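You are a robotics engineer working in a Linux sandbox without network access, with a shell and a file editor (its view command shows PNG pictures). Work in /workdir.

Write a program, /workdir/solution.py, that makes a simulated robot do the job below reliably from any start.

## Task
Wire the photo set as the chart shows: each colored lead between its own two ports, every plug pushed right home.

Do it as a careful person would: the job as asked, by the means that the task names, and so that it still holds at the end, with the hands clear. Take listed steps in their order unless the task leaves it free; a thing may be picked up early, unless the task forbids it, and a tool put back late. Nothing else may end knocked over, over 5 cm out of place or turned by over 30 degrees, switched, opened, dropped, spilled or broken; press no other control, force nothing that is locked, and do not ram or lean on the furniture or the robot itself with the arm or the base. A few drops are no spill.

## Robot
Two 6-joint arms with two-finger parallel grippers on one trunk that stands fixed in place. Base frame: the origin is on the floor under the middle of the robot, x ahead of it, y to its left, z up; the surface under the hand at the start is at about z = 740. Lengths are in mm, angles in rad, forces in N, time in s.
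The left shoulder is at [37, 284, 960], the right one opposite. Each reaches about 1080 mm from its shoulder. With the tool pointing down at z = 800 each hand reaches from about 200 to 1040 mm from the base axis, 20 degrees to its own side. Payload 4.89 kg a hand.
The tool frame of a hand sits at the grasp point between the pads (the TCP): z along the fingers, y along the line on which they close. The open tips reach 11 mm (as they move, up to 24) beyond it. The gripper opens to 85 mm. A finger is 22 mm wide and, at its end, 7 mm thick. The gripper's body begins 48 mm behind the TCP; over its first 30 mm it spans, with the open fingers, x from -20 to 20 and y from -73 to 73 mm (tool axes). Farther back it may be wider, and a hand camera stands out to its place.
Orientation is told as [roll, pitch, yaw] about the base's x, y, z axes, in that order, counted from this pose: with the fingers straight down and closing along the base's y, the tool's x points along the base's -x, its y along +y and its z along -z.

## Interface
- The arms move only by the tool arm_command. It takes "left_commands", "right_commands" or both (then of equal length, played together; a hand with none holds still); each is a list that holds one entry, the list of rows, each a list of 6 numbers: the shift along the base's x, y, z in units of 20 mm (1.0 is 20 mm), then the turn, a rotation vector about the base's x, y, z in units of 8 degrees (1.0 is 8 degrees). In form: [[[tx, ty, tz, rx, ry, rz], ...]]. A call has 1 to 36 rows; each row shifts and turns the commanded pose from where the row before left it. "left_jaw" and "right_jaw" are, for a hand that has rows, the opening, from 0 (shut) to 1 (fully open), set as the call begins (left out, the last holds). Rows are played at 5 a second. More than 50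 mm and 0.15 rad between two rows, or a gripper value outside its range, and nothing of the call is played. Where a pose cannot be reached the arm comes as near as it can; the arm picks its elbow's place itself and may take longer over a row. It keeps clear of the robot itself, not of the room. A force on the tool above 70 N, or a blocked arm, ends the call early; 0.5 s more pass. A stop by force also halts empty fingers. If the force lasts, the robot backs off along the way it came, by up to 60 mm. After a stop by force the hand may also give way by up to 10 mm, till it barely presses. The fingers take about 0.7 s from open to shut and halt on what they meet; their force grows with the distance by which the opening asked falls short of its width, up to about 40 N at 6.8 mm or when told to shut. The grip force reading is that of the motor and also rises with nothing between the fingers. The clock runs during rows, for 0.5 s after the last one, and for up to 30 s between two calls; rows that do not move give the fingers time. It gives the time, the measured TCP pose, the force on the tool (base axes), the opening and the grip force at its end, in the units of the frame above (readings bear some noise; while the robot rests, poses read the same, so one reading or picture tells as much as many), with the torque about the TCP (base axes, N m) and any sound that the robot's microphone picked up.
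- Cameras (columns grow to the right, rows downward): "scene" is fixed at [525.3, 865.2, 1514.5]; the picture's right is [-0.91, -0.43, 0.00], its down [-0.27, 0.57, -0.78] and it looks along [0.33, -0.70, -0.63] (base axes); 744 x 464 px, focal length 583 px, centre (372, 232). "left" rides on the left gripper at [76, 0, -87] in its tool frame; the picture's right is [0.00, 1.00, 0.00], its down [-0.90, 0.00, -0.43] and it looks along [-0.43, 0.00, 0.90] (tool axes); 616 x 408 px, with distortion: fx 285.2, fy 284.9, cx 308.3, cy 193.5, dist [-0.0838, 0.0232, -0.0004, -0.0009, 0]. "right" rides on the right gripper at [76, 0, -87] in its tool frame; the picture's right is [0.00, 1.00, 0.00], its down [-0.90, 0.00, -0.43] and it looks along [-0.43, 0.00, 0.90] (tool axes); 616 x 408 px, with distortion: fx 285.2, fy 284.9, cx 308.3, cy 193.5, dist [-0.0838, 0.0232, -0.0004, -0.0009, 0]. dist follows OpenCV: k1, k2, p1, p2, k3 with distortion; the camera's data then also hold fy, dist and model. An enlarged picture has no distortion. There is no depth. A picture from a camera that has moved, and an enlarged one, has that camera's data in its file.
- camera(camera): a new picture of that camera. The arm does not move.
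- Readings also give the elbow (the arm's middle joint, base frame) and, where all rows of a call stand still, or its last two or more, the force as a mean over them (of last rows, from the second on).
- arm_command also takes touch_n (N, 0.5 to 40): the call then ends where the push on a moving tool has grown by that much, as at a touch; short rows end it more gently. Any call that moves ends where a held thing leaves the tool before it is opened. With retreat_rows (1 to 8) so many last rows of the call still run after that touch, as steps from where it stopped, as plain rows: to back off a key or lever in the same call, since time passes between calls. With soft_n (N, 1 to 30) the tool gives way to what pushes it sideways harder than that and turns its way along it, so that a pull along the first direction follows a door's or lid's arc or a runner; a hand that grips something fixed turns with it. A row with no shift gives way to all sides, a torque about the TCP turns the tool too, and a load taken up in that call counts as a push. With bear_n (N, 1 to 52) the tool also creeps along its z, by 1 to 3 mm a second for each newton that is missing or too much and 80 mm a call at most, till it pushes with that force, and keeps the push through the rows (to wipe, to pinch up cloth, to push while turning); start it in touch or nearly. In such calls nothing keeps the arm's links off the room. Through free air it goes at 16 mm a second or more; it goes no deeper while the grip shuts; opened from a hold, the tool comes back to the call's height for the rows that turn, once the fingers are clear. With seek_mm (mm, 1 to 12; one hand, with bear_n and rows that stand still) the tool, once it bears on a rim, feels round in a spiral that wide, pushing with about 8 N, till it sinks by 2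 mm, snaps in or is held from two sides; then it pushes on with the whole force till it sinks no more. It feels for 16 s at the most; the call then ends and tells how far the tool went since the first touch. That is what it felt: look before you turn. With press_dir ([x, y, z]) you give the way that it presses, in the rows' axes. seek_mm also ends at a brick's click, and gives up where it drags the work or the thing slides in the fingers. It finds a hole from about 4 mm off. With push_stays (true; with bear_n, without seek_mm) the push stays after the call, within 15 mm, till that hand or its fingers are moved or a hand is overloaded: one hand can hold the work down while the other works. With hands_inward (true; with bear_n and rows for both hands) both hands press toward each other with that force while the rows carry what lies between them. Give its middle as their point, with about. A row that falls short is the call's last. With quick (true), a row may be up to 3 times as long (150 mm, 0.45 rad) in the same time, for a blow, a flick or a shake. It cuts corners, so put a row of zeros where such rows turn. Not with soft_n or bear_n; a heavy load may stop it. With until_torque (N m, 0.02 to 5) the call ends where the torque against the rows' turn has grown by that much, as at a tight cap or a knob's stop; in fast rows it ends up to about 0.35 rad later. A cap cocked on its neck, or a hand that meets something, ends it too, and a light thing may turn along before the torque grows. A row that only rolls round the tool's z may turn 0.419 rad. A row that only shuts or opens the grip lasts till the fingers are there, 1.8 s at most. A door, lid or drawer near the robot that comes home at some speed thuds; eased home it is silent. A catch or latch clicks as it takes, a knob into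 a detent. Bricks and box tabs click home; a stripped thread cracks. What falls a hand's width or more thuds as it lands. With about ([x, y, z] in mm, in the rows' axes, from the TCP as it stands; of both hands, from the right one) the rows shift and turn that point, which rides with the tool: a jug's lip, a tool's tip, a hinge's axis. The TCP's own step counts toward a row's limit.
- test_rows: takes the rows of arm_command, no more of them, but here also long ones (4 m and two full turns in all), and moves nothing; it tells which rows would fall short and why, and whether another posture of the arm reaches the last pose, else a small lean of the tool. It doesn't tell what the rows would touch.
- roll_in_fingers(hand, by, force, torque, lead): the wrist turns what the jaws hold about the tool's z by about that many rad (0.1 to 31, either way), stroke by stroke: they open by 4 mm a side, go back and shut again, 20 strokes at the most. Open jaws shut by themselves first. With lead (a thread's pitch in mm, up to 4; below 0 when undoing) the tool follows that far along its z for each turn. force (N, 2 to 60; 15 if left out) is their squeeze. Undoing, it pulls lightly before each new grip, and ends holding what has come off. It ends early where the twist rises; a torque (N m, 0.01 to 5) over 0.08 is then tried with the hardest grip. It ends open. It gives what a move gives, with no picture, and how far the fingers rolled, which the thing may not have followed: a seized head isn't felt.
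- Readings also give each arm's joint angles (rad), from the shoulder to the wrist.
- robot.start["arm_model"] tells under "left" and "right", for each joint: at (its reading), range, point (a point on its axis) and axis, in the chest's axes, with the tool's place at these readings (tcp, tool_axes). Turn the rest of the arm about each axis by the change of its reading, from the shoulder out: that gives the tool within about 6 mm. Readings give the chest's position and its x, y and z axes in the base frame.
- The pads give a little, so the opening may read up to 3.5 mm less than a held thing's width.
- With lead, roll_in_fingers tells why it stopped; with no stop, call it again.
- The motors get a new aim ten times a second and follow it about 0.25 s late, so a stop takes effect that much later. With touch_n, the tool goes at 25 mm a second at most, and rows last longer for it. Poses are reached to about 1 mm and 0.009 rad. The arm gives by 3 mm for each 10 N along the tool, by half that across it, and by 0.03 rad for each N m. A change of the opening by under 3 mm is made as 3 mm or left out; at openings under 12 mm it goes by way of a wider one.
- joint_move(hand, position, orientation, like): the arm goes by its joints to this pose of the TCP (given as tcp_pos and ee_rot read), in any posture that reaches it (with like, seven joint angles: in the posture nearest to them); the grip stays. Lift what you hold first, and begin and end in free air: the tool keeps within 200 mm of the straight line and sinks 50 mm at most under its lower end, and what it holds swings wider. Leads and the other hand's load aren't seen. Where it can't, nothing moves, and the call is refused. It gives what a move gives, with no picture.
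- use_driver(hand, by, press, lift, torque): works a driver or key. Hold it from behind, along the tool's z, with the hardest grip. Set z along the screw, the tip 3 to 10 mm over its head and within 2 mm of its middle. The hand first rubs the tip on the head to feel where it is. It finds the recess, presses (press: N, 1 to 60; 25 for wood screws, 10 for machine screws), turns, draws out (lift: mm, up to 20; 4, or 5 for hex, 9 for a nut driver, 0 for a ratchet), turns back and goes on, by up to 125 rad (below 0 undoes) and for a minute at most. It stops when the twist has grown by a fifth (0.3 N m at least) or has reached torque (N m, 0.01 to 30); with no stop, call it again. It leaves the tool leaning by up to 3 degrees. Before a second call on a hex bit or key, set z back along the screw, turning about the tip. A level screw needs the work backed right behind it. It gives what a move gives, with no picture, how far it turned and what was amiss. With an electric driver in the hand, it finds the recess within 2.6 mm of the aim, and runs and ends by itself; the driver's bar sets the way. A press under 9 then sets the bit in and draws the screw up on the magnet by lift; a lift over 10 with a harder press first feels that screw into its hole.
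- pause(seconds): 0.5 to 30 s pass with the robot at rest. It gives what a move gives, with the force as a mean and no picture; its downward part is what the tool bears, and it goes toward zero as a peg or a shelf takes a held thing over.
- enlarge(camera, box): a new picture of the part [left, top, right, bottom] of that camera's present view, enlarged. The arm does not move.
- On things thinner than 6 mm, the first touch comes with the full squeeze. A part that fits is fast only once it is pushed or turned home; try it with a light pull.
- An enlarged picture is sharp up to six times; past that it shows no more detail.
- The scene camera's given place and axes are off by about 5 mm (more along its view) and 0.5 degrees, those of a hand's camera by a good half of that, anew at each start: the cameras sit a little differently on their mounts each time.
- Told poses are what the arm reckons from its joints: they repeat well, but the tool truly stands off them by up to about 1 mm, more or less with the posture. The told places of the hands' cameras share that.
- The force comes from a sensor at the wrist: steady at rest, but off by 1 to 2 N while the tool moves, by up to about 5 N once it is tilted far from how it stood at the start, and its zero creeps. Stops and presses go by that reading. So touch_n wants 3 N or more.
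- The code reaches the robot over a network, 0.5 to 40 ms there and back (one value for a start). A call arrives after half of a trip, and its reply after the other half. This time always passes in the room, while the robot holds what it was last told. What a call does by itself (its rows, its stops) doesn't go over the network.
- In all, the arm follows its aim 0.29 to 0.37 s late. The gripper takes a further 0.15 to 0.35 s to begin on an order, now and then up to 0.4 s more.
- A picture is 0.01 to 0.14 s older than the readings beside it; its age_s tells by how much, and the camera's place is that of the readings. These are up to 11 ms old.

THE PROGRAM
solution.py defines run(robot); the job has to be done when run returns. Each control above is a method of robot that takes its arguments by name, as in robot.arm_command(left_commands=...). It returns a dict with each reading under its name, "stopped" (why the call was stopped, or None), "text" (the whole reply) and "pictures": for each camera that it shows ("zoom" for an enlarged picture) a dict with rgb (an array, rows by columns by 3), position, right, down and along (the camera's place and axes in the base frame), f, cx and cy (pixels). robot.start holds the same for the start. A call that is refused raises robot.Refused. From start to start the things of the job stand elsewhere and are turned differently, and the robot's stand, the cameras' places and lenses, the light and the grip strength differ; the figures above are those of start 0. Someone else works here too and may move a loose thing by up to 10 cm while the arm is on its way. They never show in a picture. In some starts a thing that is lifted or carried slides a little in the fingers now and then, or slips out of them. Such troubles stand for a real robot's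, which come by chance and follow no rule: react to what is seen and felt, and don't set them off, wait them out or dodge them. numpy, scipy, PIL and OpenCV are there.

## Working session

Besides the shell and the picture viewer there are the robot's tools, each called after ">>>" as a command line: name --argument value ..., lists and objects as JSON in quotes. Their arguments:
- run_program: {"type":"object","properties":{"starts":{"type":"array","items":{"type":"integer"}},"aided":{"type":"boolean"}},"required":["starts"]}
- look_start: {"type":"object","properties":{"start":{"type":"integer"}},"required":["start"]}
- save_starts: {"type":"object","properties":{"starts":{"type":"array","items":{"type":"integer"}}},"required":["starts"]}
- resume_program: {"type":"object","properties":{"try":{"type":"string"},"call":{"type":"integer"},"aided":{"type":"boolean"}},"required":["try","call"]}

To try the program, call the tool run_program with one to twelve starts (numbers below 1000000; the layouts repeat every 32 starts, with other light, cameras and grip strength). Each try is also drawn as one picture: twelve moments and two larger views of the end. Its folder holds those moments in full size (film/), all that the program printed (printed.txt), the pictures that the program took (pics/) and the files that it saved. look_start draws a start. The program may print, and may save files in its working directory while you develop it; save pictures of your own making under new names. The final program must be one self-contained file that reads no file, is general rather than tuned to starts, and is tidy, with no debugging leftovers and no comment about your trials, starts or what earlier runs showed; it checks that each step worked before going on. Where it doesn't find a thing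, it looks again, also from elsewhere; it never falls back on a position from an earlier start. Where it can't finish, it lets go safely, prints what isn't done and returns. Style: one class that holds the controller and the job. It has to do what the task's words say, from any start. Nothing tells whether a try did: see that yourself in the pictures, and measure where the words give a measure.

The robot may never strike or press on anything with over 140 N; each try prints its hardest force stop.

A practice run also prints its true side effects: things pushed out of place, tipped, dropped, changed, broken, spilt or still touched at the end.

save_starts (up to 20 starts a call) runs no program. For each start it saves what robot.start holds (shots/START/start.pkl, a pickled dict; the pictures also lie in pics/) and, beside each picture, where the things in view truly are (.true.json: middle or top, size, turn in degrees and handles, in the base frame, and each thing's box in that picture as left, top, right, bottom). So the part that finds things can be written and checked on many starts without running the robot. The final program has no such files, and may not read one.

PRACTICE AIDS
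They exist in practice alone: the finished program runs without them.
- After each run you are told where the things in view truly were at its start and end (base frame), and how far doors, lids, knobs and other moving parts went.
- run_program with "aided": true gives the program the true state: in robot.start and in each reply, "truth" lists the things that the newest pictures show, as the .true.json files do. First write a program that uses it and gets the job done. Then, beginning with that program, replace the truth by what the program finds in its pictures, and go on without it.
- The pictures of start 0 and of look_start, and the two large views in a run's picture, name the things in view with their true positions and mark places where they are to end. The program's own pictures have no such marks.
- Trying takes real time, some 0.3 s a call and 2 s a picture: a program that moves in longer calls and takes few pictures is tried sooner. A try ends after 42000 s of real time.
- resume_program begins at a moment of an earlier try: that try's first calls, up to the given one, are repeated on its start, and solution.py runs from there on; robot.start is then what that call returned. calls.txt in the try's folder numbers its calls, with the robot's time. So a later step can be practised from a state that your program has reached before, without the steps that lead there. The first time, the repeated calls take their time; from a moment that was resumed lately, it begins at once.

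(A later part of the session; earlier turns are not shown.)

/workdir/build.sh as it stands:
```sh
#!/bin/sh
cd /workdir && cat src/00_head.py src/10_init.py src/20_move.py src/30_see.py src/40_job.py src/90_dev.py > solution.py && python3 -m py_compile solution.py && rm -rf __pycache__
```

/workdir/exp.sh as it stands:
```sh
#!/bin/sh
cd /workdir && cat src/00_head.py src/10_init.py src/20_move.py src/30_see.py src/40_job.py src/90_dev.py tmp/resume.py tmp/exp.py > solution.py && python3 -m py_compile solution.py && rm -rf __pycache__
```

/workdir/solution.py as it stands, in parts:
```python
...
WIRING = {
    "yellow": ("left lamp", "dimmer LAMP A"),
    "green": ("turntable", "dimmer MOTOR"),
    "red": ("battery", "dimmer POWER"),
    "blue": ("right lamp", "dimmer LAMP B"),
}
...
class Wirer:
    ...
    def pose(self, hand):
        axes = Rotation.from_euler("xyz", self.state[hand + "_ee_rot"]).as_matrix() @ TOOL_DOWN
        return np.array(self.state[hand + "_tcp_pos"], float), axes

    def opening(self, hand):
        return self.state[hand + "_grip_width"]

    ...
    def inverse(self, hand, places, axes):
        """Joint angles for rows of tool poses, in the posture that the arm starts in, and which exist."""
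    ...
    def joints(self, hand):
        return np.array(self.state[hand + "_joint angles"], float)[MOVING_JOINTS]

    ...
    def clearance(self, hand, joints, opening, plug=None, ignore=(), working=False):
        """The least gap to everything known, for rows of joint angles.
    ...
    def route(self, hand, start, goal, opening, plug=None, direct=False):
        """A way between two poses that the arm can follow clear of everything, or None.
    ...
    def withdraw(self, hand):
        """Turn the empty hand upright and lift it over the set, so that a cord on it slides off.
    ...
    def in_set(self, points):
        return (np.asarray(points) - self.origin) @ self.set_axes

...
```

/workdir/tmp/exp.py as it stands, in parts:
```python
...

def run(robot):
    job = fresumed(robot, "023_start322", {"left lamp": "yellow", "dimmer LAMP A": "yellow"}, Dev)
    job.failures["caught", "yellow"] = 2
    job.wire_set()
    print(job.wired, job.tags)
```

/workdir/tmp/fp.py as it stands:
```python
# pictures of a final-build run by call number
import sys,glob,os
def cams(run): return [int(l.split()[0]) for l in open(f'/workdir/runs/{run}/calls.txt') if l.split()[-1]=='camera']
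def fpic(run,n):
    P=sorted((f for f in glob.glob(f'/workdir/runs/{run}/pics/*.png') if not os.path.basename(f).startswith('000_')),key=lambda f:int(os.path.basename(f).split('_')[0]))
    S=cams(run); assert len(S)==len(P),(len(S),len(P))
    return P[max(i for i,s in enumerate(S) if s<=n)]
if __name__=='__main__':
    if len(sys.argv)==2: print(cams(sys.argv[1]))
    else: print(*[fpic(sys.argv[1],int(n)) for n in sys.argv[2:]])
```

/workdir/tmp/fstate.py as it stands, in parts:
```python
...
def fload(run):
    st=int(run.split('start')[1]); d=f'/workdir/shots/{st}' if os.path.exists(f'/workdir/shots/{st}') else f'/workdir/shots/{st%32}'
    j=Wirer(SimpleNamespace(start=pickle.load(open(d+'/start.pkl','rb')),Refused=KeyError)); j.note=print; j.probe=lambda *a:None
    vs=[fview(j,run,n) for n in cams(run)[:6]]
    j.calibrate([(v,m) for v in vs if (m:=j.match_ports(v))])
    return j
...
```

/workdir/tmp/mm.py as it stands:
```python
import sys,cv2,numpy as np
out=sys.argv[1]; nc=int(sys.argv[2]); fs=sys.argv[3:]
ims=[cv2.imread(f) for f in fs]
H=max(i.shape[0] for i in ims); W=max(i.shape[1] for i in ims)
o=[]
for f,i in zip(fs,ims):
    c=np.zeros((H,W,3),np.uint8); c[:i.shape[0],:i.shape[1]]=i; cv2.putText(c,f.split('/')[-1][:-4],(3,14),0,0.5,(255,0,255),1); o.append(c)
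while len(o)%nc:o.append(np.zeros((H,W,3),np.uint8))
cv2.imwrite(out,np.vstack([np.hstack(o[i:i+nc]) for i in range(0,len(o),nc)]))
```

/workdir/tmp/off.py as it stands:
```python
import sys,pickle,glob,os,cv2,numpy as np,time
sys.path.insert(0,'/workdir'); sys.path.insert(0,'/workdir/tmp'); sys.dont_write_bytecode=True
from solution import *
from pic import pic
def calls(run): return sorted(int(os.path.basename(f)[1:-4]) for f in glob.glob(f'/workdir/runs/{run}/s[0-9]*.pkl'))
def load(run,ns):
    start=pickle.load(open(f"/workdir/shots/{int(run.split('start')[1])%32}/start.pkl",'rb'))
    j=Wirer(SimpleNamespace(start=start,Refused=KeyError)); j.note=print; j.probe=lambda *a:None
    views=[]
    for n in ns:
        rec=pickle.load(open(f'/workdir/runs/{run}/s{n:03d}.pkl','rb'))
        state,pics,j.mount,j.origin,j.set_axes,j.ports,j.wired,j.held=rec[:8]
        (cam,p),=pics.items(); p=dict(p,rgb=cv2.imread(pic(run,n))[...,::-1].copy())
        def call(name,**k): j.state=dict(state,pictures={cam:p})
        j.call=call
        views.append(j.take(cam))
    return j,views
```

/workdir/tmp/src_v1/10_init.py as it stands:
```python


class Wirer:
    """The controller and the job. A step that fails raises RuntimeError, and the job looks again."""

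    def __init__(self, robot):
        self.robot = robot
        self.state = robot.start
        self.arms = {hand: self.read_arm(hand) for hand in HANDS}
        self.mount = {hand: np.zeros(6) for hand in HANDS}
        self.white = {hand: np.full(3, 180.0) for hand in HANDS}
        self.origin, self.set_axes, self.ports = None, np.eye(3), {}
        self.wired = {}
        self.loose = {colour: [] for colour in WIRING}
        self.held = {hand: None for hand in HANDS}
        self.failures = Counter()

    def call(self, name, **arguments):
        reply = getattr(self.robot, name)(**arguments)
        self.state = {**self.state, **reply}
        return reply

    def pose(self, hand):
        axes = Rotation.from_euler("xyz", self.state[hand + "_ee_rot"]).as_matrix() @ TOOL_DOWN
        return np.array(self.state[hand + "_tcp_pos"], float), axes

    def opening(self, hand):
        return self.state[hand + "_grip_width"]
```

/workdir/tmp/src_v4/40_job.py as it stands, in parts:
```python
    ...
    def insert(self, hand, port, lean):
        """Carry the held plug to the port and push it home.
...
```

>>> run_program --starts '[332,333,334,335,336,337,338,339,340,341,342,343]'

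```text
start 332: the program ran to its end; ended at 1035 s after 433 calls; force stops 0; side effects: none; picture: runs/031_start332/film.png
truly, at the start (base frame, mm): yellow lead middle [886.0, 385.0, 742.0]; yellow plug middle [802.0, 278.0, 746.0], turned 153.0 degrees; yellow plug middle [850.0, 254.0, 746.0], turned 153.0 degrees; green lead middle [679.0, 361.0, 742.0]; green plug middle [670.0, 226.0, 746.0], turned -172.0 degrees; green plug middle [724.0, 233.0, 746.0], turned -172.0 degrees; red lead middle [772.0, -286.0, 742.0]; red plug middle [711.0, -165.0, 746.0], turned 15.0 degrees; red plug middle [763.0, -151.0, 746.0], turned 15.0 degrees; blue lead middle [788.0, -216.0, 747.0]; blue plug middle [768.0, -91.0, 747.0], turned 3.0 degrees; blue plug middle [822.0, -88.0, 746.0], turned 3.0 degrees
truly, at the end (base frame, mm): yellow lead middle [837.0, 278.0, 797.0]; yellow plug middle [788.0, 152.0, 784.0], turned 136.0 degrees; yellow plug middle [915.0, 280.0, 784.0], turned 121.0 degrees; green lead middle [851.0, 191.0, 812.0]; green plug middle [788.0, 104.0, 784.0], turned 112.0 degrees; green plug middle [897.0, 120.0, 784.0], turned 150.0 degrees; red lead middle [868.0, 0.0, 794.0]; red plug middle [788.0, 56.0, 785.0], turned 179.0 degrees; red plug middle [913.0, -35.0, 785.0], turned 180.0 degrees; blue lead middle [906.0, -92.0, 797.0]; blue plug middle [789.0, 8.0, 785.0], turned -82.0 degrees; blue plug middle [915.0, -170.0, 784.0], turned -150.0 degrees
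wire_plug: something is in the fingers' way
free_hand: the right hand is caught
check_ports: the right hand is caught
All eight plugs are home.

start 333: the program ran to its end; ended at 780 s after 339 calls; force stops 0; side effects: none; picture: runs/031_start333/film.png
truly, at the start (base frame, mm): yellow lead middle [768.0, 375.0, 744.0]; yellow plug middle [794.0, 242.0, 747.0], turned -158.0 degrees; yellow plug middle [844.0, 262.0, 747.0], turned -158.0 degrees; green lead middle [791.0, 348.0, 743.0]; green plug middle [701.0, 249.0, 746.0], turned 156.0 degrees; green plug middle [748.0, 217.0, 746.0], turned 151.0 degrees; red lead middle [644.0, -210.0, 742.0]; red plug middle [697.0, -86.0, 746.0], turned -35.0 degrees; red plug middle [742.0, -117.0, 746.0], turned -35.0 degrees; blue lead middle [788.0, -286.0, 742.0]; blue plug middle [794.0, -150.0, 746.0], turned -14.0 degrees; blue plug middle [846.0, -163.0, 746.0], turned -14.0 degrees
truly, at the end (base frame, mm): yellow lead middle [820.0, 213.0, 816.0]; yellow plug middle [788.0, 101.0, 784.0], turned 82.0 degrees; yellow plug middle [915.0, 229.0, 784.0], turned 165.0 degrees; green lead middle [860.0, 138.0, 806.0]; green plug middle [788.0, 54.0, 784.0], turned 98.0 degrees; green plug middle [897.0, 70.0, 784.0], turned 113.0 degrees; red lead middle [871.0, -74.0, 789.0]; red plug middle [788.0, 6.0, 785.0], turned 180.0 degrees; red plug middle [913.0, -85.0, 785.0], turned 179.0 degrees; blue lead middle [832.0, -171.0, 802.0]; blue plug middle [788.0, -42.0, 784.0], turned 180.0 degrees; blue plug middle [915.0, -220.0, 784.0], turned 22.0 degrees
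All eight plugs are home.

start 334: the program ran to its end; ended at 1141 s after 476 calls; force stops 0; side effects: none; picture: runs/031_start334/film.png
truly, at the start (base frame, mm): yellow lead middle [867.0, 325.0, 742.0]; yellow plug middle [802.0, 205.0, 746.0], turned 163.0 degrees; yellow plug middle [853.0, 189.0, 746.0], turned 163.0 degrees; green lead middle [633.0, 328.0, 742.0]; green plug middle [649.0, 193.0, 746.0], turned -162.0 degrees; green plug middle [701.0, 210.0, 746.0], turned -162.0 degrees; red lead middle [640.0, -304.0, 742.0]; red plug middle [657.0, -169.0, 746.0], turned -19.0 degrees; red plug middle [708.0, -187.0, 746.0], turned -19.0 degrees; blue lead middle [834.0, -320.0, 742.0]; blue plug middle [810.0, -186.0, 746.0], turned -1.0 degrees; blue plug middle [864.0, -187.0, 746.0], turned -1.0 degrees
truly, at the end (base frame, mm): yellow lead middle [862.0, 213.0, 807.0]; yellow plug middle [788.0, 102.0, 784.0], turned 134.0 degrees; yellow plug middle [915.0, 229.0, 784.0], turned 31.0 degrees; green lead middle [858.0, 128.0, 800.0]; green plug middle [788.0, 54.0, 784.0], turned 7.0 degrees; green plug middle [897.0, 70.0, 784.0], turned 142.0 degrees; red lead middle [873.0, -74.0, 788.0]; red plug middle [788.0, 6.0, 785.0], turned 180.0 degrees; red plug middle [913.0, -85.0, 785.0], turned 179.0 degrees; blue lead middle [816.0, -184.0, 793.0]; blue plug middle [915.0, -220.0, 785.0], turned -158.0 degrees; blue plug middle [788.0, -42.0, 784.0], turned 180.0 degrees
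wire_plug: the plug did not go into right lamp
All eight plugs are home.

start 335: the program ran to its end; ended at 881 s after 361 calls; force stops 0; side effects: none; picture: runs/031_start335/film.png
truly, at the start (base frame, mm): yellow lead middle [802.0, 340.0, 743.0]; yellow plug middle [809.0, 204.0, 746.0], turned -167.0 degrees; yellow plug middle [861.0, 218.0, 746.0], turned -166.0 degrees; green lead middle [773.0, 383.0, 743.0]; green plug middle [698.0, 270.0, 746.0], turned 158.0 degrees; green plug middle [747.0, 251.0, 747.0], turned 161.0 degrees; red lead middle [624.0, -237.0, 741.0]; red plug middle [653.0, -105.0, 746.0], turned -24.0 degrees; red plug middle [702.0, -126.0, 746.0], turned -24.0 degrees; blue lead middle [791.0, -329.0, 742.0]; blue plug middle [770.0, -194.0, 746.0], turned -3.0 degrees; blue plug middle [824.0, -197.0, 746.0], turned -3.0 degrees
truly, at the end (base frame, mm): yellow lead middle [830.0, 188.0, 798.0]; yellow plug middle [788.0, 102.0, 784.0], turned 59.0 degrees; yellow plug middle [915.0, 230.0, 784.0], turned 30.0 degrees; green lead middle [858.0, 148.0, 828.0]; green plug middle [788.0, 54.0, 784.0], turned 143.0 degrees; green plug middle [897.0, 70.0, 784.0], turned 134.0 degrees; red lead middle [870.0, -74.0, 788.0]; red plug middle [788.0, 6.0, 785.0], turned -180.0 degrees; red plug middle [913.0, -85.0, 785.0], turned 179.0 degrees; blue lead middle [833.0, -171.0, 802.0]; blue plug middle [788.0, -42.0, 784.0], turned -180.0 degrees
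All eight plugs are home.

start 336: the program ran to its end; ended at 879 s after 376 calls; force stops 0; side effects: none; picture: runs/031_start336/film.png
truly, at the start (base frame, mm): yellow lead middle [860.0, 308.0, 742.0]; yellow plug middle [778.0, 200.0, 746.0], turned 154.0 degrees; yellow plug middle [826.0, 176.0, 746.0], turned 154.0 degrees; green lead middle [744.0, 288.0, 742.0]; green plug middle [675.0, 171.0, 746.0], turned 161.0 degrees; green plug middle [726.0, 153.0, 746.0], turned 161.0 degrees; red lead middle [645.0, -174.0, 742.0]; red plug middle [648.0, -38.0, 746.0], turned -13.0 degrees; red plug middle [700.0, -50.0, 746.0], turned -13.0 degrees; blue lead middle [860.0, -249.0, 742.0]; blue plug middle [813.0, -126.0, 746.0], turned 18.0 degrees; blue plug middle [865.0, -109.0, 746.0], turned 18.0 degrees
truly, at the end (base frame, mm): yellow lead middle [869.0, 205.0, 798.0]; yellow plug middle [788.0, 102.0, 784.0], turned 23.0 degrees; yellow plug middle [915.0, 230.0, 784.0], turned 31.0 degrees; green lead middle [853.0, 142.0, 823.0]; green plug middle [788.0, 54.0, 784.0], turned 105.0 degrees; green plug middle [897.0, 70.0, 784.0], turned 142.0 degrees; red lead middle [880.0, -78.0, 790.0]; red plug middle [788.0, 5.0, 785.0], turned -179.0 degrees; red plug middle [913.0, -85.0, 785.0], turned 179.0 degrees; blue lead middle [824.0, -169.0, 798.0]; blue plug middle [915.0, -220.0, 784.0], turned 113.0 degrees; blue plug middle [788.0, -42.0, 784.0], turned -91.0 degrees
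All eight plugs are home.

start 337: the program ran to its end; ended at 783 s after 338 calls; force stops 0; side effects: none; picture: runs/031_start337/film.png
truly, at the start (base frame, mm): yellow lead middle [782.0, 374.0, 742.0]; yellow plug middle [787.0, 238.0, 746.0], turned -167.0 degrees; yellow plug middle [839.0, 250.0, 746.0], turned -167.0 degrees; green lead middle [618.0, 313.0, 740.0]; green plug middle [649.0, 180.0, 746.0], turned -155.0 degrees; green plug middle [698.0, 203.0, 746.0], turned -155.0 degrees; red lead middle [748.0, -182.0, 747.0]; red plug middle [667.0, -77.0, 746.0], turned 25.0 degrees; red plug middle [715.0, -53.0, 746.0], turned 25.0 degrees; blue lead middle [750.0, -293.0, 742.0]; blue plug middle [776.0, -160.0, 746.0], turned -23.0 degrees; blue plug middle [826.0, -180.0, 746.0], turned -23.0 degrees
truly, at the end (base frame, mm): yellow lead middle [838.0, 217.0, 802.0]; yellow plug middle [788.0, 102.0, 784.0], turned 0.0 degrees; yellow plug middle [915.0, 230.0, 784.0], turned 165.0 degrees; green lead middle [852.0, 143.0, 827.0]; green plug middle [788.0, 54.0, 784.0], turned 75.0 degrees; green plug middle [897.0, 70.0, 784.0], turned 143.0 degrees; red lead middle [872.0, -74.0, 788.0]; red plug middle [788.0, 6.0, 785.0], turned 180.0 degrees; red plug middle [913.0, -85.0, 785.0], turned 179.0 degrees; blue lead middle [832.0, -171.0, 802.0]; blue plug middle [788.0, -42.0, 784.0], turned 180.0 degrees; blue plug middle [915.0, -220.0, 784.0], turned 23.0 degrees
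All eight plugs are home.

start 338: the program ran to its end; ended at 938 s after 414 calls; force stops 0; side effects: none; picture: runs/031_start338/film.png
truly, at the start (base frame, mm): yellow lead middle [731.0, 350.0, 742.0]; yellow plug middle [775.0, 222.0, 746.0], turned -149.0 degrees; yellow plug middle [822.0, 249.0, 746.0], turned -149.0 degrees; green lead middle [636.0, 268.0, 742.0]; green plug middle [668.0, 136.0, 746.0], turned -155.0 degrees; green plug middle [717.0, 159.0, 746.0], turned -155.0 degrees; red lead middle [661.0, -270.0, 742.0]; red plug middle [676.0, -136.0, 746.0], turned -18.0 degrees; red plug middle [728.0, -152.0, 746.0], turned -18.0 degrees; blue lead middle [853.0, -311.0, 742.0]; blue plug middle [786.0, -192.0, 746.0], turned 18.0 degrees; blue plug middle [838.0, -176.0, 746.0], turned 18.0 degrees
truly, at the end (base frame, mm): yellow lead middle [821.0, 230.0, 805.0]; yellow plug middle [788.0, 102.0, 784.0], turned 150.0 degrees; yellow plug middle [915.0, 230.0, 784.0], turned 165.0 degrees; green lead middle [849.0, 142.0, 816.0]; green plug middle [788.0, 54.0, 784.0], turned 128.0 degrees; green plug middle [897.0, 70.0, 784.0], turned 143.0 degrees; red lead middle [874.0, -74.0, 789.0]; red plug middle [788.0, 6.0, 785.0], turned -180.0 degrees; red plug middle [913.0, -85.0, 785.0], turned 180.0 degrees; blue lead middle [860.0, -172.0, 800.0]; blue plug middle [788.0, -42.0, 784.0], turned 89.0 degrees; blue plug middle [915.0, -220.0, 784.0], turned 156.0 degrees
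wire_plug: the red cord was caught under the plug in dimmer LAMP B
All eight plugs are home.

start 339: the program ran to its end; ended at 929 s after 397 calls; force stops 0; side effects: none; picture: runs/031_start339/film.png
truly, at the start (base frame, mm): yellow lead middle [804.0, 339.0, 742.0]; yellow plug middle [790.0, 203.0, 746.0], turned -175.0 degrees; yellow plug middle [844.0, 209.0, 746.0], turned -175.0 degrees; green lead middle [731.0, 406.0, 742.0]; green plug middle [707.0, 272.0, 746.0], turned -179.0 degrees; green plug middle [761.0, 274.0, 746.0], turned -179.0 degrees; red lead middle [808.0, -274.0, 743.0]; red plug middle [759.0, -146.0, 746.0], turned 11.0 degrees; red plug middle [813.0, -140.0, 746.0], turned 9.0 degrees; blue lead middle [824.0, -338.0, 754.0]; blue plug middle [814.0, -200.0, 749.0], turned 4.0 degrees; blue plug middle [862.0, -213.0, 746.0], turned -22.0 degrees
truly, at the end (base frame, mm): yellow lead middle [835.0, 224.0, 798.0]; yellow plug middle [788.0, 102.0, 784.0], turned 53.0 degrees; yellow plug middle [915.0, 230.0, 784.0], turned 158.0 degrees; green lead middle [850.0, 140.0, 813.0]; green plug middle [788.0, 54.0, 784.0], turned 90.0 degrees; green plug middle [897.0, 70.0, 784.0], turned 143.0 degrees; red lead middle [857.0, -94.0, 787.0]; red plug middle [788.0, 6.0, 785.0], turned -180.0 degrees; red plug middle [913.0, -85.0, 785.0], turned 179.0 degrees; blue lead middle [826.0, -147.0, 800.0]; blue plug middle [788.0, -42.0, 784.0], turned -90.0 degrees; blue plug middle [915.0, -220.0, 785.0], turned -53.0 degrees
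All eight plugs are home.

start 340: the program ran to its end; ended at 725 s after 314 calls; force stops 0; side effects: none; picture: runs/031_start340/film.png
truly, at the start (base frame, mm): yellow lead middle [804.0, 394.0, 744.0]; yellow plug middle [772.0, 262.0, 747.0], turned 178.0 degrees; yellow plug middle [826.0, 261.0, 747.0], turned 179.0 degrees; green lead middle [792.0, 306.0, 742.0]; green plug middle [706.0, 200.0, 746.0], turned 153.0 degrees; green plug middle [754.0, 175.0, 746.0], turned 152.0 degrees; red lead middle [648.0, -226.0, 742.0]; red plug middle [667.0, -91.0, 746.0], turned -19.0 degrees; red plug middle [718.0, -109.0, 746.0], turned -19.0 degrees; blue lead middle [826.0, -278.0, 742.0]; blue plug middle [802.0, -144.0, 746.0], turned -1.0 degrees; blue plug middle [856.0, -145.0, 746.0], turned -1.0 degrees
truly, at the end (base frame, mm): yellow lead middle [846.0, 186.0, 870.0]; yellow plug middle [788.0, 102.0, 784.0], turned 173.0 degrees; yellow plug middle [915.0, 230.0, 784.0], turned 165.0 degrees; green lead middle [852.0, 140.0, 862.0]; green plug middle [788.0, 54.0, 784.0], turned 90.0 degrees; green plug middle [897.0, 70.0, 784.0], turned 143.0 degrees; red lead middle [870.0, -75.0, 788.0]; red plug middle [788.0, 6.0, 785.0], turned -180.0 degrees; red plug middle [913.0, -85.0, 785.0], turned -180.0 degrees; blue lead middle [868.0, -157.0, 799.0]; blue plug middle [788.0, -42.0, 784.0], turned 172.0 degrees; blue plug middle [915.0, -220.0, 784.0], turned 157.0 degrees
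All eight plugs are home.

start 341: the program ran to its end; ended at 1137 s after 489 calls; force stops 0; side effects: none; picture: runs/031_start341/film.png
truly, at the start (base frame, mm): yellow lead middle [823.0, 357.0, 742.0]; yellow plug middle [777.0, 229.0, 746.0], turned 172.0 degrees; yellow plug middle [830.0, 221.0, 746.0], turned 172.0 degrees; green lead middle [674.0, 221.0, 742.0]; green plug middle [666.0, 86.0, 746.0], turned -172.0 degrees; green plug middle [719.0, 93.0, 746.0], turned -172.0 degrees; red lead middle [677.0, -261.0, 742.0]; red plug middle [697.0, -127.0, 746.0], turned -20.0 degrees; red plug middle [748.0, -145.0, 746.0], turned -20.0 degrees; blue lead middle [854.0, -252.0, 742.0]; blue plug middle [804.0, -130.0, 746.0], turned 17.0 degrees; blue plug middle [855.0, -114.0, 746.0], turned 17.0 degrees
truly, at the end (base frame, mm): yellow lead middle [843.0, 221.0, 800.0]; yellow plug middle [788.0, 102.0, 784.0], turned 31.0 degrees; yellow plug middle [915.0, 230.0, 784.0], turned 121.0 degrees; green lead middle [851.0, 145.0, 824.0]; green plug middle [788.0, 54.0, 784.0], turned 128.0 degrees; green plug middle [897.0, 70.0, 784.0], turned 143.0 degrees; red lead middle [885.0, -76.0, 793.0]; red plug middle [788.0, 6.0, 785.0], turned 180.0 degrees; red plug middle [913.0, -85.0, 785.0], turned 179.0 degrees; blue lead middle [818.0, -137.0, 784.0]; blue plug middle [788.0, -42.0, 784.0], turned 105.0 degrees; blue plug middle [915.0, -220.0, 784.0], turned -68.0 degrees
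wire_plug: the plug did not go into right lamp
All eight plugs are home.

start 342: the program ran to its end; ended at 984 s after 404 calls; force stops 0; side effects: none; picture: runs/031_start342/film.png
truly, at the start (base frame, mm): yellow lead middle [699.0, 276.0, 746.0]; yellow plug middle [672.0, 144.0, 746.0], turned -179.0 degrees; yellow plug middle [726.0, 145.0, 746.0], turned -179.0 degrees; green lead middle [806.0, 399.0, 742.0]; green plug middle [733.0, 284.0, 746.0], turned 159.0 degrees; green plug middle [784.0, 265.0, 746.0], turned 159.0 degrees; red lead middle [697.0, -150.0, 742.0]; red plug middle [670.0, -17.0, 746.0], turned 0.0 degrees; red plug middle [724.0, -17.0, 746.0], turned 0.0 degrees; blue lead middle [823.0, -261.0, 742.0]; blue plug middle [769.0, -136.0, 746.0], turned 12.0 degrees; blue plug middle [822.0, -125.0, 746.0], turned 12.0 degrees
truly, at the end (base frame, mm): yellow lead middle [845.0, 273.0, 796.0]; yellow plug middle [788.0, 152.0, 784.0], turned 60.0 degrees; yellow plug middle [915.0, 280.0, 785.0], turned 160.0 degrees; green lead middle [821.0, 190.0, 806.0]; green plug middle [788.0, 104.0, 784.0], turned 120.0 degrees; green plug middle [897.0, 120.0, 784.0], turned -83.0 degrees; red lead middle [871.0, -22.0, 787.0]; red plug middle [788.0, 57.0, 785.0], turned 180.0 degrees; red plug middle [913.0, -35.0, 785.0], turned 179.0 degrees; blue lead middle [835.0, -120.0, 802.0]; blue plug middle [788.0, 8.0, 784.0], turned -173.0 degrees
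All eight plugs are home.

start 343: the program ran to its end; ended at 731 s after 322 calls; force stops 0; side effects: none; picture: runs/031_start343/film.png
truly, at the start (base frame, mm): yellow lead middle [813.0, 343.0, 742.0]; yellow plug middle [789.0, 209.0, 746.0], turned -179.0 degrees; yellow plug middle [843.0, 210.0, 746.0], turned -179.0 degrees; green lead middle [746.0, 281.0, 742.0]; green plug middle [721.0, 147.0, 746.0], turned -179.0 degrees; green plug middle [775.0, 148.0, 746.0], turned -179.0 degrees; red lead middle [695.0, -342.0, 742.0]; red plug middle [663.0, -211.0, 746.0], turned 2.0 degrees; red plug middle [717.0, -209.0, 746.0], turned 2.0 degrees; blue lead middle [777.0, -364.0, 742.0]; blue plug middle [800.0, -230.0, 746.0], turned -21.0 degrees; blue plug middle [850.0, -249.0, 746.0], turned -21.0 degrees
truly, at the end (base frame, mm): yellow lead middle [831.0, 176.0, 798.0]; yellow plug middle [788.0, 52.0, 784.0], turned 81.0 degrees; yellow plug middle [915.0, 180.0, 784.0], turned 157.0 degrees; green lead middle [855.0, 93.0, 825.0]; green plug middle [788.0, 4.0, 784.0], turned 120.0 degrees; green plug middle [897.0, 20.0, 784.0], turned 136.0 degrees; red lead middle [872.0, -126.0, 789.0]; red plug middle [788.0, -45.0, 785.0], turned 179.0 degrees; red plug middle [913.0, -135.0, 785.0], turned 179.0 degrees; blue lead middle [834.0, -221.0, 802.0]; blue plug middle [789.0, -92.0, 785.0], turned -180.0 degrees; blue plug middle [915.0, -270.0, 784.0], turned 23.0 degrees
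All eight plugs are home.
```

```bash
cd /workdir && cat > tmp/endpics.py <<'EOF'
import sys,cv2,json,numpy as np
sys.path.insert(0,'/workdir/tmp')
from fp import cams,fpic
def crop(f,pt,half=40,size=300):
    im=cv2.imread(f); c=json.load(open(f[:-4]+'.json'))
    d=np.array(pt)-c['position']; x,y,z=(d@np.array(c[k]) for k in ('right','down','along'))
    u=cv2.projectPoints(np.array([[x,y,z]]),np.zeros(3),np.zeros(3),np.array([[c['f'],0,c['cx']],[0,c.get('fy',c['f']),c['cy']],[0,0,1]]),np.array(c['dist']))[0].ravel()
    return cv2.resize(cv2.getRectSubPix(im,(2*half,2*half),tuple(map(float,u))),(size,size),interpolation=cv2.INTER_CUBIC)
rows=[]
for a in sys.argv[1:]:
    run,x,y=a.split(':'); fs=[fpic(run,n) for n in cams(run)[-3:]]
    row=np.hstack([cv2.resize(cv2.imread(fs[0]),(453,300))]+[crop(f,(float(x),float(y),790)) for f in fs])
    cv2.putText(row,run,(4,16),0,0.6,(255,0,255),2); rows.append(row)
cv2.imwrite('/workdir/tmp/v.png',np.vstack(rows))
EOF
python3 tmp/endpics.py 031_start335:915:-220 031_start342:915:-170 031_start332:789:8; python3 tmp/fp.py 031_start332; awk '$1>255 && $1<345 {printf "%s:%s:%s ", $1, $2, substr($4,1,1)}' runs/031_start332/calls.txt
```

```text
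[3, 5, 7, 10, 12, 14, 17, 19, 21, 23, 25, 27, 29, 41, 43, 45, 47, 49, 51, 54, 71, 76, 78, 80, 82, 84, 86, 89, 106, 111, 113, 115, 117, 119, 121, 124, 142, 147, 149, 151, 153, 155, 157, 160, 177, 183, 185, 187, 189, 191, 193, 195, 207, 209, 211, 213, 215, 217, 220, 237, 242, 244, 246, 248, 250, 252, 255, 273, 278, 280, 282, 284, 286, 288, 291, 308, 313, 315, 317, 319, 321, 323, 326, 339, 341, 343, 345, 347, 349, 352, 357, 359, 361, 363, 365, 367, 372, 384, 386, 388, 390, 392, 394, 397, 415, 421, 423, 425, 428, 430, 432]
256:638.6:a 257:640.6:a 258:642.5:a 259:645.5:a 260:651.2:a 261:655.2:a 262:659.9:a 263:661.2:a 264:663.0:a 265:664.2:a 266:665.5:a 267:666.7:a 268:668.0:a 269:669.2:a 270:670.5:a 271:671.7:a 272:673.4:a 273:673.4:c 274:675.2:a 275:677.7:a 276:684.2:a 277:687.9:a 278:687.9:c 279:690.6:a 280:690.6:c 281:694.9:a 282:694.9:c 283:701.4:a 284:701.4:c 285:704.5:a 286:704.5:c 287:707.5:a 288:707.6:c 289:716.3:a 290:720.6:a 291:720.6:c 292:723.0:a 293:725.0:a 294:727.0:a 295:730.1:a 296:734.8:a 297:739.0:a 298:740.2:a 299:742.0:a 300:743.2:a 301:744.5:a 302:745.7:a 303:746.9:a 304:748.2:a 305:749.4:a 306:750.7:a 307:752.3:a 308:752.4:c 309:754.4:a 310:756.7:a 311:763.0:a 312:765.6:a 313:765.6:c 314:768.3:a 315:768.3:c 316:772.6:a 317:772.6:c 318:777.9:a 319:777.9:c 320:781.0:a 321:781.0:c 322:784.1:a 323:784.1:c 324:789.0:a 325:793.1:a 326:793.1:c 327:795.4:a 328:797.5:a 329:799.5:a 330:802.5:a 331:807.0:a 332:811.0:a 333:813.4:a 334:815.3:a 335:817.1:a 336:819.4:a 337:826.6:a 338:829.3:a 339:829.3:c 340:832.0:a 341:832.0:c 342:836.3:a 343:836.3:c 344:841.5:a 
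```

View /workdir/tmp/v.png

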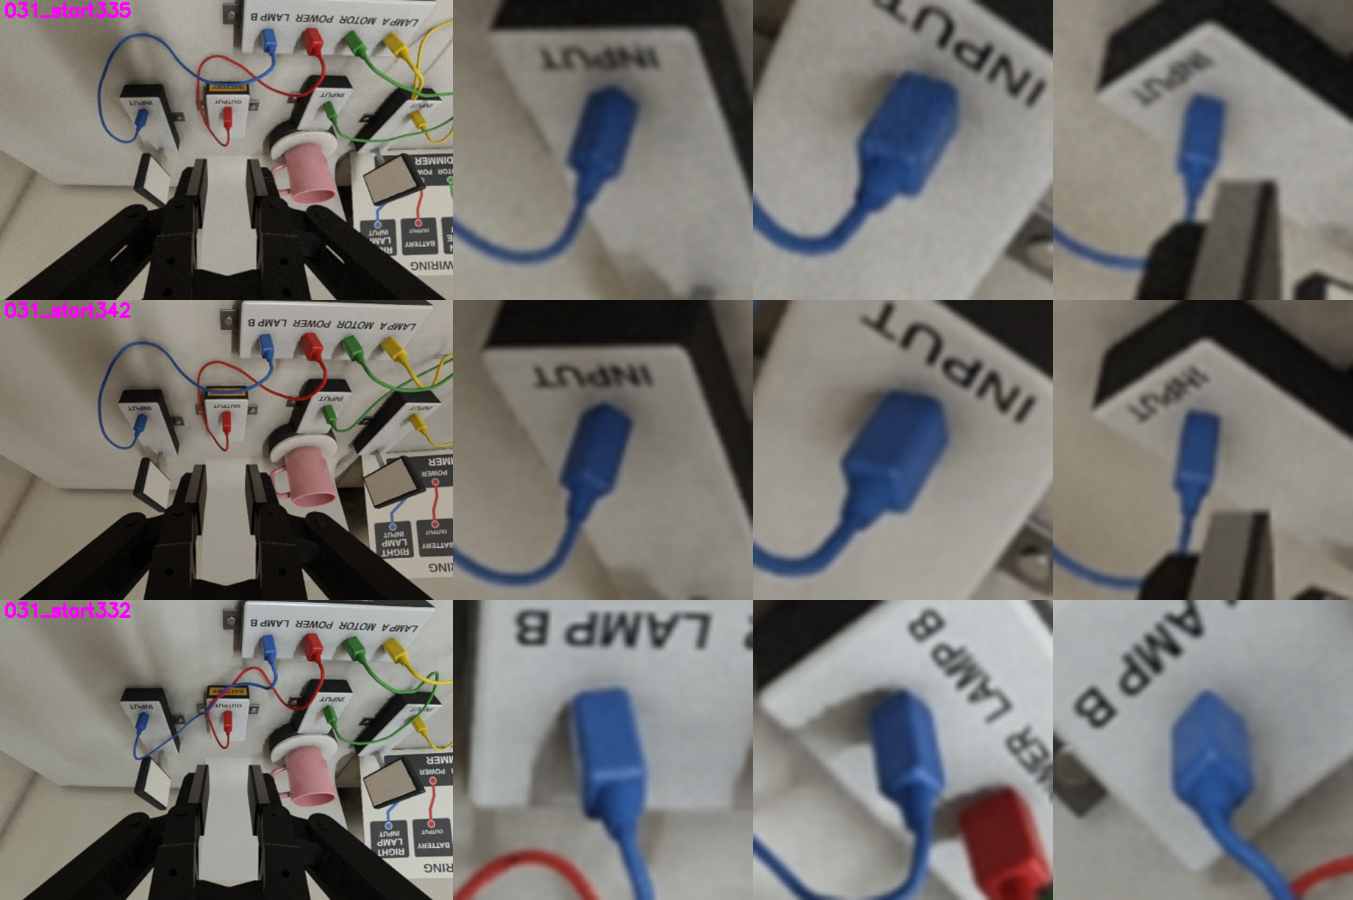

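```bash
cd /workdir && awk '$1>349 && $1<360' runs/031_start332/calls.txt | tr '\n' ';'; ./build.sh; python3 tmp/fstate.py 031_start332 | head -1; python3 - <<'EOF'
s=open('tmp/exp.py').read()
s=s[:s.index('def run(robot)')]+'''def run(robot):
    pickle.dump({k: v for k, v in robot.start.items() if k != "pictures"}, open("state.pkl", "wb"))
'''
open('tmp/exp.py','w').write(s)
EOF
./exp.sh
```

```text
350 852.4 s arm_command;351 856.4 s arm_command;352 856.4 s camera;353 858.5 s arm_command;354 860.5 s arm_command;355 865.4 s arm_command;356 868.3 s arm_command;357 868.3 s camera;358 870.6 s arm_command;359 870.6 s camera;[787.43  79.44 739.81]
```

>>> resume_program --try "runs/031_start332" --call 355

```text
start 332: the program ran to its end; ended at 865 s after 0 calls; force stops 0; side effects: none; picture: runs/032_start332/film.png
truly, at the start (base frame, mm): yellow lead middle [886.0, 385.0, 742.0]; yellow plug middle [802.0, 278.0, 746.0], turned 153.0 degrees; yellow plug middle [850.0, 254.0, 746.0], turned 153.0 degrees; green lead middle [679.0, 361.0, 742.0]; green plug middle [670.0, 226.0, 746.0], turned -172.0 degrees; green plug middle [724.0, 233.0, 746.0], turned -172.0 degrees; red lead middle [772.0, -286.0, 742.0]; red plug middle [711.0, -165.0, 746.0], turned 15.0 degrees; red plug middle [763.0, -151.0, 746.0], turned 15.0 degrees; blue lead middle [788.0, -216.0, 747.0]; blue plug middle [768.0, -91.0, 747.0], turned 3.0 degrees; blue plug middle [822.0, -88.0, 746.0], turned 3.0 degrees
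truly, at the end (base frame, mm): yellow lead middle [837.0, 278.0, 797.0]; yellow plug middle [788.0, 152.0, 784.0], turned 136.0 degrees; yellow plug middle [915.0, 280.0, 784.0], turned 121.0 degrees; green lead middle [851.0, 191.0, 812.0]; green plug middle [788.0, 104.0, 784.0], turned 112.0 degrees; green plug middle [897.0, 120.0, 784.0], turned 150.0 degrees; red lead middle [866.0, -37.0, 786.0]; red plug middle [788.0, 56.0, 785.0], turned 179.0 degrees; red plug middle [913.0, -35.0, 785.0], turned 180.0 degrees; blue lead middle [924.0, -140.0, 781.0]; blue plug middle [771.0, -155.0, 748.0], turned -110.0 degrees; blue plug middle [915.0, -170.0, 784.0], turned -150.0 degrees; sample mug middle [1033.0, 102.0, 830.0], turned -70.0 degrees
```

```bash
cd /workdir && ./build.sh && cat > tmp/t4.py <<'EOF'
import sys; sys.path.insert(0,'tmp')
from fstate import *
j=fload('031_start332')
st=pickle.load(open(sorted(glob.glob('runs/*_start332/state.pkl'))[-1],'rb'))
j.state={**j.robot.start,**st}
j.wired={p:c for c in WIRING for p in WIRING[c] if p!='dimmer LAMP B'}
h='right'; place,tool=j.pose(h)
print(j.in_set(place).round(),place,tool.round(2),j.opening(h),j.joints(h),j.inverse(h,place[None],tool[None]),j.clearance(h,j.joints(h)[None],j.opening(h)))
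def travel(hand,goal,opening=None,direct=False):
    q,ok=j.inverse(hand,goal[0][None],goal[1][None])
    w=j.route(hand,j.pose(hand),goal,j.opening(hand),None,direct)
    print(j.in_set(goal[0]).round(),ok,q.round(2),j.clearance(hand,q,j.opening(hand)).round(),w is not None)
    raise RuntimeError
j.travel=travel; j.note=lambda *a:0
try: j.withdraw(h)
except RuntimeError as e: print(e)
EOF
python3 tmp/t4.py; cp tmp/final_v2.py solution.py
```

```text
[ -42. -222.  150.] [ 746.2 -143.   890.2] [[-0.99 -0.09 -0.07]
 [-0.1   0.99  0.13]
 [ 0.05  0.14 -0.99]] 30.9 [0.15 0.69 1.28 1.93 1.43 0.05] (array([[0.16, 0.69, 1.28, 1.93, 1.43, 0.05]]), array([ True])) [124.69]
[ -61. -219.  230.] [ True] [[0.21 0.58 1.26 1.84 1.57 0.12]] [199.] True
[ -61. -219.  165.] [ True] [[0.21 0.63 1.35 1.98 1.57 0.12]] [142.] True
[ -61. -219.  175.] [ True] [[ 0.21  0.62  1.34  1.96  1.57 -1.08]] [152.] True
[ -61. -219.  175.] [ True] [[0.21 0.62 1.34 1.96 1.57 1.32]] [152.] True
[ -61. -219.  190.] [ True] [[ 0.21  0.61  1.32  1.93  1.57 -2.28]] [166.] True
[ -61. -219.  190.] [ True] [[0.21 0.61 1.32 1.93 1.57 2.52]] [167.] True
the right hand is caught
```

```bash
cd /workdir && ./exp.sh
```

```text
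(no output)
```

>>> resume_program --try "runs/031_start332" --call 354

```text
start 332: the program ran to its end; ended at 861 s after 0 calls; force stops 0; side effects: none; picture: runs/033_start332/film.png
truly, at the start (base frame, mm): yellow lead middle [886.0, 385.0, 742.0]; yellow plug middle [802.0, 278.0, 746.0], turned 153.0 degrees; yellow plug middle [850.0, 254.0, 746.0], turned 153.0 degrees; green lead middle [679.0, 361.0, 742.0]; green plug middle [670.0, 226.0, 746.0], turned -172.0 degrees; green plug middle [724.0, 233.0, 746.0], turned -172.0 degrees; red lead middle [772.0, -286.0, 742.0]; red plug middle [711.0, -165.0, 746.0], turned 15.0 degrees; red plug middle [763.0, -151.0, 746.0], turned 15.0 degrees; blue lead middle [788.0, -216.0, 747.0]; blue plug middle [768.0, -91.0, 747.0], turned 3.0 degrees; blue plug middle [822.0, -88.0, 746.0], turned 3.0 degrees
truly, at the end (base frame, mm): yellow lead middle [837.0, 278.0, 797.0]; yellow plug middle [788.0, 152.0, 784.0], turned 136.0 degrees; yellow plug middle [915.0, 280.0, 784.0], turned 121.0 degrees; green lead middle [851.0, 191.0, 812.0]; green plug middle [788.0, 104.0, 784.0], turned 112.0 degrees; green plug middle [897.0, 120.0, 784.0], turned 150.0 degrees; red lead middle [866.0, -37.0, 786.0]; red plug middle [788.0, 56.0, 785.0], turned 179.0 degrees; red plug middle [913.0, -35.0, 785.0], turned 180.0 degrees; blue lead middle [924.0, -140.0, 781.0]; blue plug middle [771.0, -155.0, 748.0], turned -110.0 degrees; blue plug middle [915.0, -170.0, 784.0], turned -150.0 degrees; sample mug middle [1033.0, 102.0, 830.0], turned -70.0 degrees
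```

```bash
cd /workdir && ./build.sh && python3 tmp/t4.py; cp tmp/final_v2.py solution.py; awk '$1>325 && $1<340' runs/031_start332/calls.txt | tr '\n' ';'; awk '$1>366 && $1<385' runs/031_start332/calls.txt | tr '\n' ';'; python3 tmp/mm.py tmp/v.png 3 $(python3 tmp/fp.py 031_start332 326 352 372)
```

```text
[  -4. -240.   86.] [ 784.1 -160.9  826.2] [[-0.73  0.33 -0.6 ]
 [ 0.32  0.94  0.12]
 [ 0.61 -0.1  -0.79]] 30.9 [0.11 1.42 0.02 0.8  1.38 0.41] (array([[ 0.11,  1.43, -0.  ,  0.79,  1.38,  0.41]]), array([False])) [40.55]
[ -23. -236.  230.] [ True] [[0.18 0.65 1.14 1.79 1.57 0.55]] [178.] False
[ -23. -236.  101.] [ True] [[0.18 0.76 1.3  2.06 1.57 0.55]] [78.] False
[ -23. -236.  111.] [ True] [[ 0.18  0.75  1.29  2.04  1.57 -0.65]] [88.] False
[ -23. -236.  111.] [ True] [[0.18 0.75 1.29 2.04 1.57 1.75]] [88.] False
[ -23. -236.  126.] [ True] [[ 0.18  0.74  1.27  2.01  1.57 -1.85]] [103.] False
[ -23. -236.  126.] [ True] [[0.18 0.74 1.27 2.01 1.57 2.95]] [103.] False
the right hand is caught
326 793.1 s camera;327 795.4 s arm_command;328 797.5 s arm_command;329 799.5 s arm_command;330 802.5 s arm_command;331 807.0 s arm_command;332 811.0 s arm_command;333 813.4 s arm_command;334 815.3 s arm_command;335 817.1 s arm_command;336 819.4 s arm_command;337 826.6 s arm_command;338 829.3 s arm_command;339 829.3 s camera;367 881.9 s camera;368 886.3 s arm_command;369 888.9 s arm_command;370 891.6 s arm_command;371 896.1 s arm_command;372 896.2 s camera;373 898.7 s arm_command;374 900.7 s arm_command;375 902.6 s arm_command;376 905.6 s arm_command;377 912.7 s arm_command;378 915.1 s arm_command;379 916.8 s arm_command;380 918.6 s arm_command;381 920.9 s arm_command;382 928.1 s arm_command;383 932.8 s arm_command;384 932.8 s camera;
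```

```bash
cd /workdir && md5sum solution.py tmp/final_v2.py && wc solution.py && ls && ls src && sed -n 1,140p solution.py
```

```text
ca10991a82cc902a6df3d568e28ee6b1  solution.py
ca10991a82cc902a6df3d568e28ee6b1  tmp/final_v2.py
 1317  9044 73855 solution.py
build.sh
exp.sh
final.sh
pics
runs
shots
solution.py
src
start0
tmp
00_head.py
10_init.py
20_move.py
30_see.py
40_job.py
90_dev.py
"""Wire the photo set: each coloured lead between the two ports that the chart gives it.

The ports face up and the plugs lie flat, so a plug is taken with the hand slanted, turned
upright over its port and pressed till it snaps. The hands' cameras find ports, plugs and
cords, and check at the end that every plug is home.
Lengths are in mm, angles in rad, forces in N.
"""
from collections import Counter
from types import SimpleNamespace

import cv2
import numpy as np
from scipy import ndimage
from scipy.optimize import least_squares
from scipy.spatial import cKDTree
from scipy.spatial.transform import Rotation

HANDS = ("left", "right")
SIDE = {"left": 1, "right": -1}
OTHER = {"left": "right", "right": "left"}
UP = np.array([0.0, 0.0, 1.0])
TABLE_Z = 740.0
BOX_HEIGHT = 34.5

# The set's own frame: origin amid the dimmer's ports, x toward the backdrop, y to the left.
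PORTS = {
    "dimmer LAMP A": (0, 72), "dimmer MOTOR": (0, 24),
    "dimmer POWER": (0, -24), "dimmer LAMP B": (0, -72),
    "left lamp": (127, 200), "turntable": (109, 40),
    "battery": (125, -115), "right lamp": (127, -250),
}
# The chart, in an order that keeps finished leads out of the hand's way.
WIRING = {
    "yellow": ("left lamp", "dimmer LAMP A"),
    "green": ("turntable", "dimmer MOTOR"),
    "red": ("battery", "dimmer POWER"),
    "blue": ("right lamp", "dimmer LAMP B"),
}
# What stands on the table, as x from, x to, y from, y to, height.
FURNITURE = np.array([
    (-38, 27, -97, 97, 35), (-19, 7, -121, 121, 7),            # dimmer and its lugs
    (95, 256, 170, 230, 35), (163, 187, 146, 254, 7),          # left lamp
    (95, 256, -280, -220, 35), (163, 187, -304, -196, 7),      # right lamp
    (188, 282, 175, 225, 150), (188, 282, -275, -225, 150),    # lamp heads
    (78, 180, 12, 68, 35), (112, 138, -13, 93, 7),             # turntable's motor
    (170, 310, -28, 108, 45), (195, 290, -40, 85, 142),        # turntable and mug
    (92, 198, -148, -82, 35), (132, 158, -172, -58, 7),        # battery
    (315, 470, -190, 230, 260), (255, 480, 225, 660, 290),     # backdrop and chart
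], float)
TABLE_FRONT = -165.0

# Hue (degrees), its tolerance and the saturation of each lead, against a grey table.
COLOURS = {"red": (2, 13, 0.75), "yellow": (51, 8, 0.78), "green": (112, 30, 0.52), "blue": (218, 13, 0.65)}
PLUG_WIDTH = {"red": 18.0, "yellow": 13.0, "green": 13.0, "blue": 13.0}
PLUG_THICKNESS, PLUG_BODY, PLUG_PIN, PLUG_SLEEVE = 13.0, 30.0, 9.5, 10.0
CORD_THICKNESS, CORD_REACH = 4.0, 350.0
# A raised plug looks so much higher than it is.
SHADED_UNDERSIDE = 2.0
# Over the table: where a hand clears the cords' arches, where no cord can still hang on it,
# and where a lead hangs free from one plug.
CRUISE_HEIGHT, FREE_HEIGHT, HANGING_HEIGHT = 150.0, 230.0, 520.0
# The wrist stays so high over the table at a port, since it sinks when the hand gives way.
WRIST_ROOM = 130.0

TOOL_DOWN = np.diag([-1.0, 1.0, -1.0])
CAMERA_AT = np.array([76.0, 0.0, -87.0])
CAMERA_TILT = np.arctan2(0.43, 0.90)
FINGER_HEEL = np.array([-11.0, 0.0, 24.0])
FULL_OPENING = 85.0
MOVING_JOINTS = [0, 1, 3, 4, 5, 6]
# Forearm and wrist as balls: the link, the share of its length and the radius.
ARM_BALLS = ((2, 0, 85), (2, 0.2, 85), (2, 0.4, 85), (2, 0.6, 85), (2, 0.8, 85), (3, 0.15, 85), (3, 0.55, 85),
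             (4, -0.1, 58), (4, 0.5, 58), (5, -0.1, 58), (5, 0.6, 58))

# Ways to hold a plug: the fingers' slant to it (degrees), the camera over (1) or behind (-1) it, and a cost.
HOLDS = ((38, 1, 0.0), (45, 1, 0.3), (52, 1, 0.7), (60, 1, 1.2), (55, -1, 2.8), (63, -1, 3.2), (72, -1, 3.8))
STEEP_HOLDS = tuple((slant, camera, abs(slant - 80) / 30) for slant in (50, 65, 78, 90, 105, 120) for camera in (1, -1))
CORD_HOLDS = tuple((slant, camera, abs(slant - 90) / 30) for slant in (65, 90, 115) for camera in (1, -1))
# Where a hand looks from: distance, turn toward its own side and forward tilt (degrees).
PORT_STANCES = ((370, 0, 18), (330, -50, 22), (300, 35, 12))
CHECK_STANCES = ((280, 0, 30), (280, -45, 30), (280, 40, 25), (330, 0, 0), (340, -25, 20), (340, 20, 35))
PLUG_STANCES = ((360, 0, 0), (320, -60, 15), (320, 50, 15), (300, -25, 25), (300, 25, 25), (400, 0, 25))
CLOSE_STANCES = ((260, -75, 30), (260, 0, 33), (260, 75, 30), (280, -40, 30), (280, 40, 30), (260, 0, 10))


def unit(v):
    return np.asarray(v, float) / np.linalg.norm(v)


def turn(rotvec):
    return Rotation.from_rotvec(rotvec).as_matrix()


def turn_between(a, b):
    """The rotation vector that takes the axes a to the axes b."""
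    return Rotation.from_matrix(b @ np.swapaxes(a, -1, -2)).as_rotvec()


def angle_about(axis, a, b):
    """The turn about the axis that takes the direction a to the direction b."""
    return np.arctan2(np.cross(a, b) @ axis, np.sum(a * b, axis=-1) - (a @ axis) * (b @ axis))


def rotate(axes, vectors):
    return np.einsum("...ij,...j->...i", axes, vectors)


def axes_along(ahead, top):
    """Axes with x along ahead and z as near to top as can be."""
    ahead = unit(ahead)
    side = unit(np.cross(top, ahead))
    return np.column_stack([ahead, side, np.cross(ahead, side)])


def heading(angle):
    return np.array([np.cos(angle), np.sin(angle), 0.0])


def corners(low, high):
    return np.array([(x, y, z) for x in (low[0], high[0]) for y in (low[1], high[1])
                     for z in (low[2], high[2])], float)


class Wirer:
    """The controller and the job. A step that fails raises RuntimeError, and the job looks again."""

    def __init__(self, robot):
        self.robot = robot
        self.state = robot.start
        self.arms = {hand: self.read_arm(hand) for hand in HANDS}
        self.mount = {hand: np.zeros(6) for hand in HANDS}
        self.white = {hand: np.full(3, 180.0) for hand in HANDS}
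        self.origin, self.set_axes, self.ports = None, np.eye(3), {}
        self.wired, self.standing = {}, {}
        self.loose = {colour: [] for colour in WIRING}
        self.cords = {colour: np.zeros((0, 4)) for colour in WIRING}
        self.held = {hand: None for hand in HANDS}
        self.failures, self.misses = Counter(), 0

    def call(self, name, **arguments):
```

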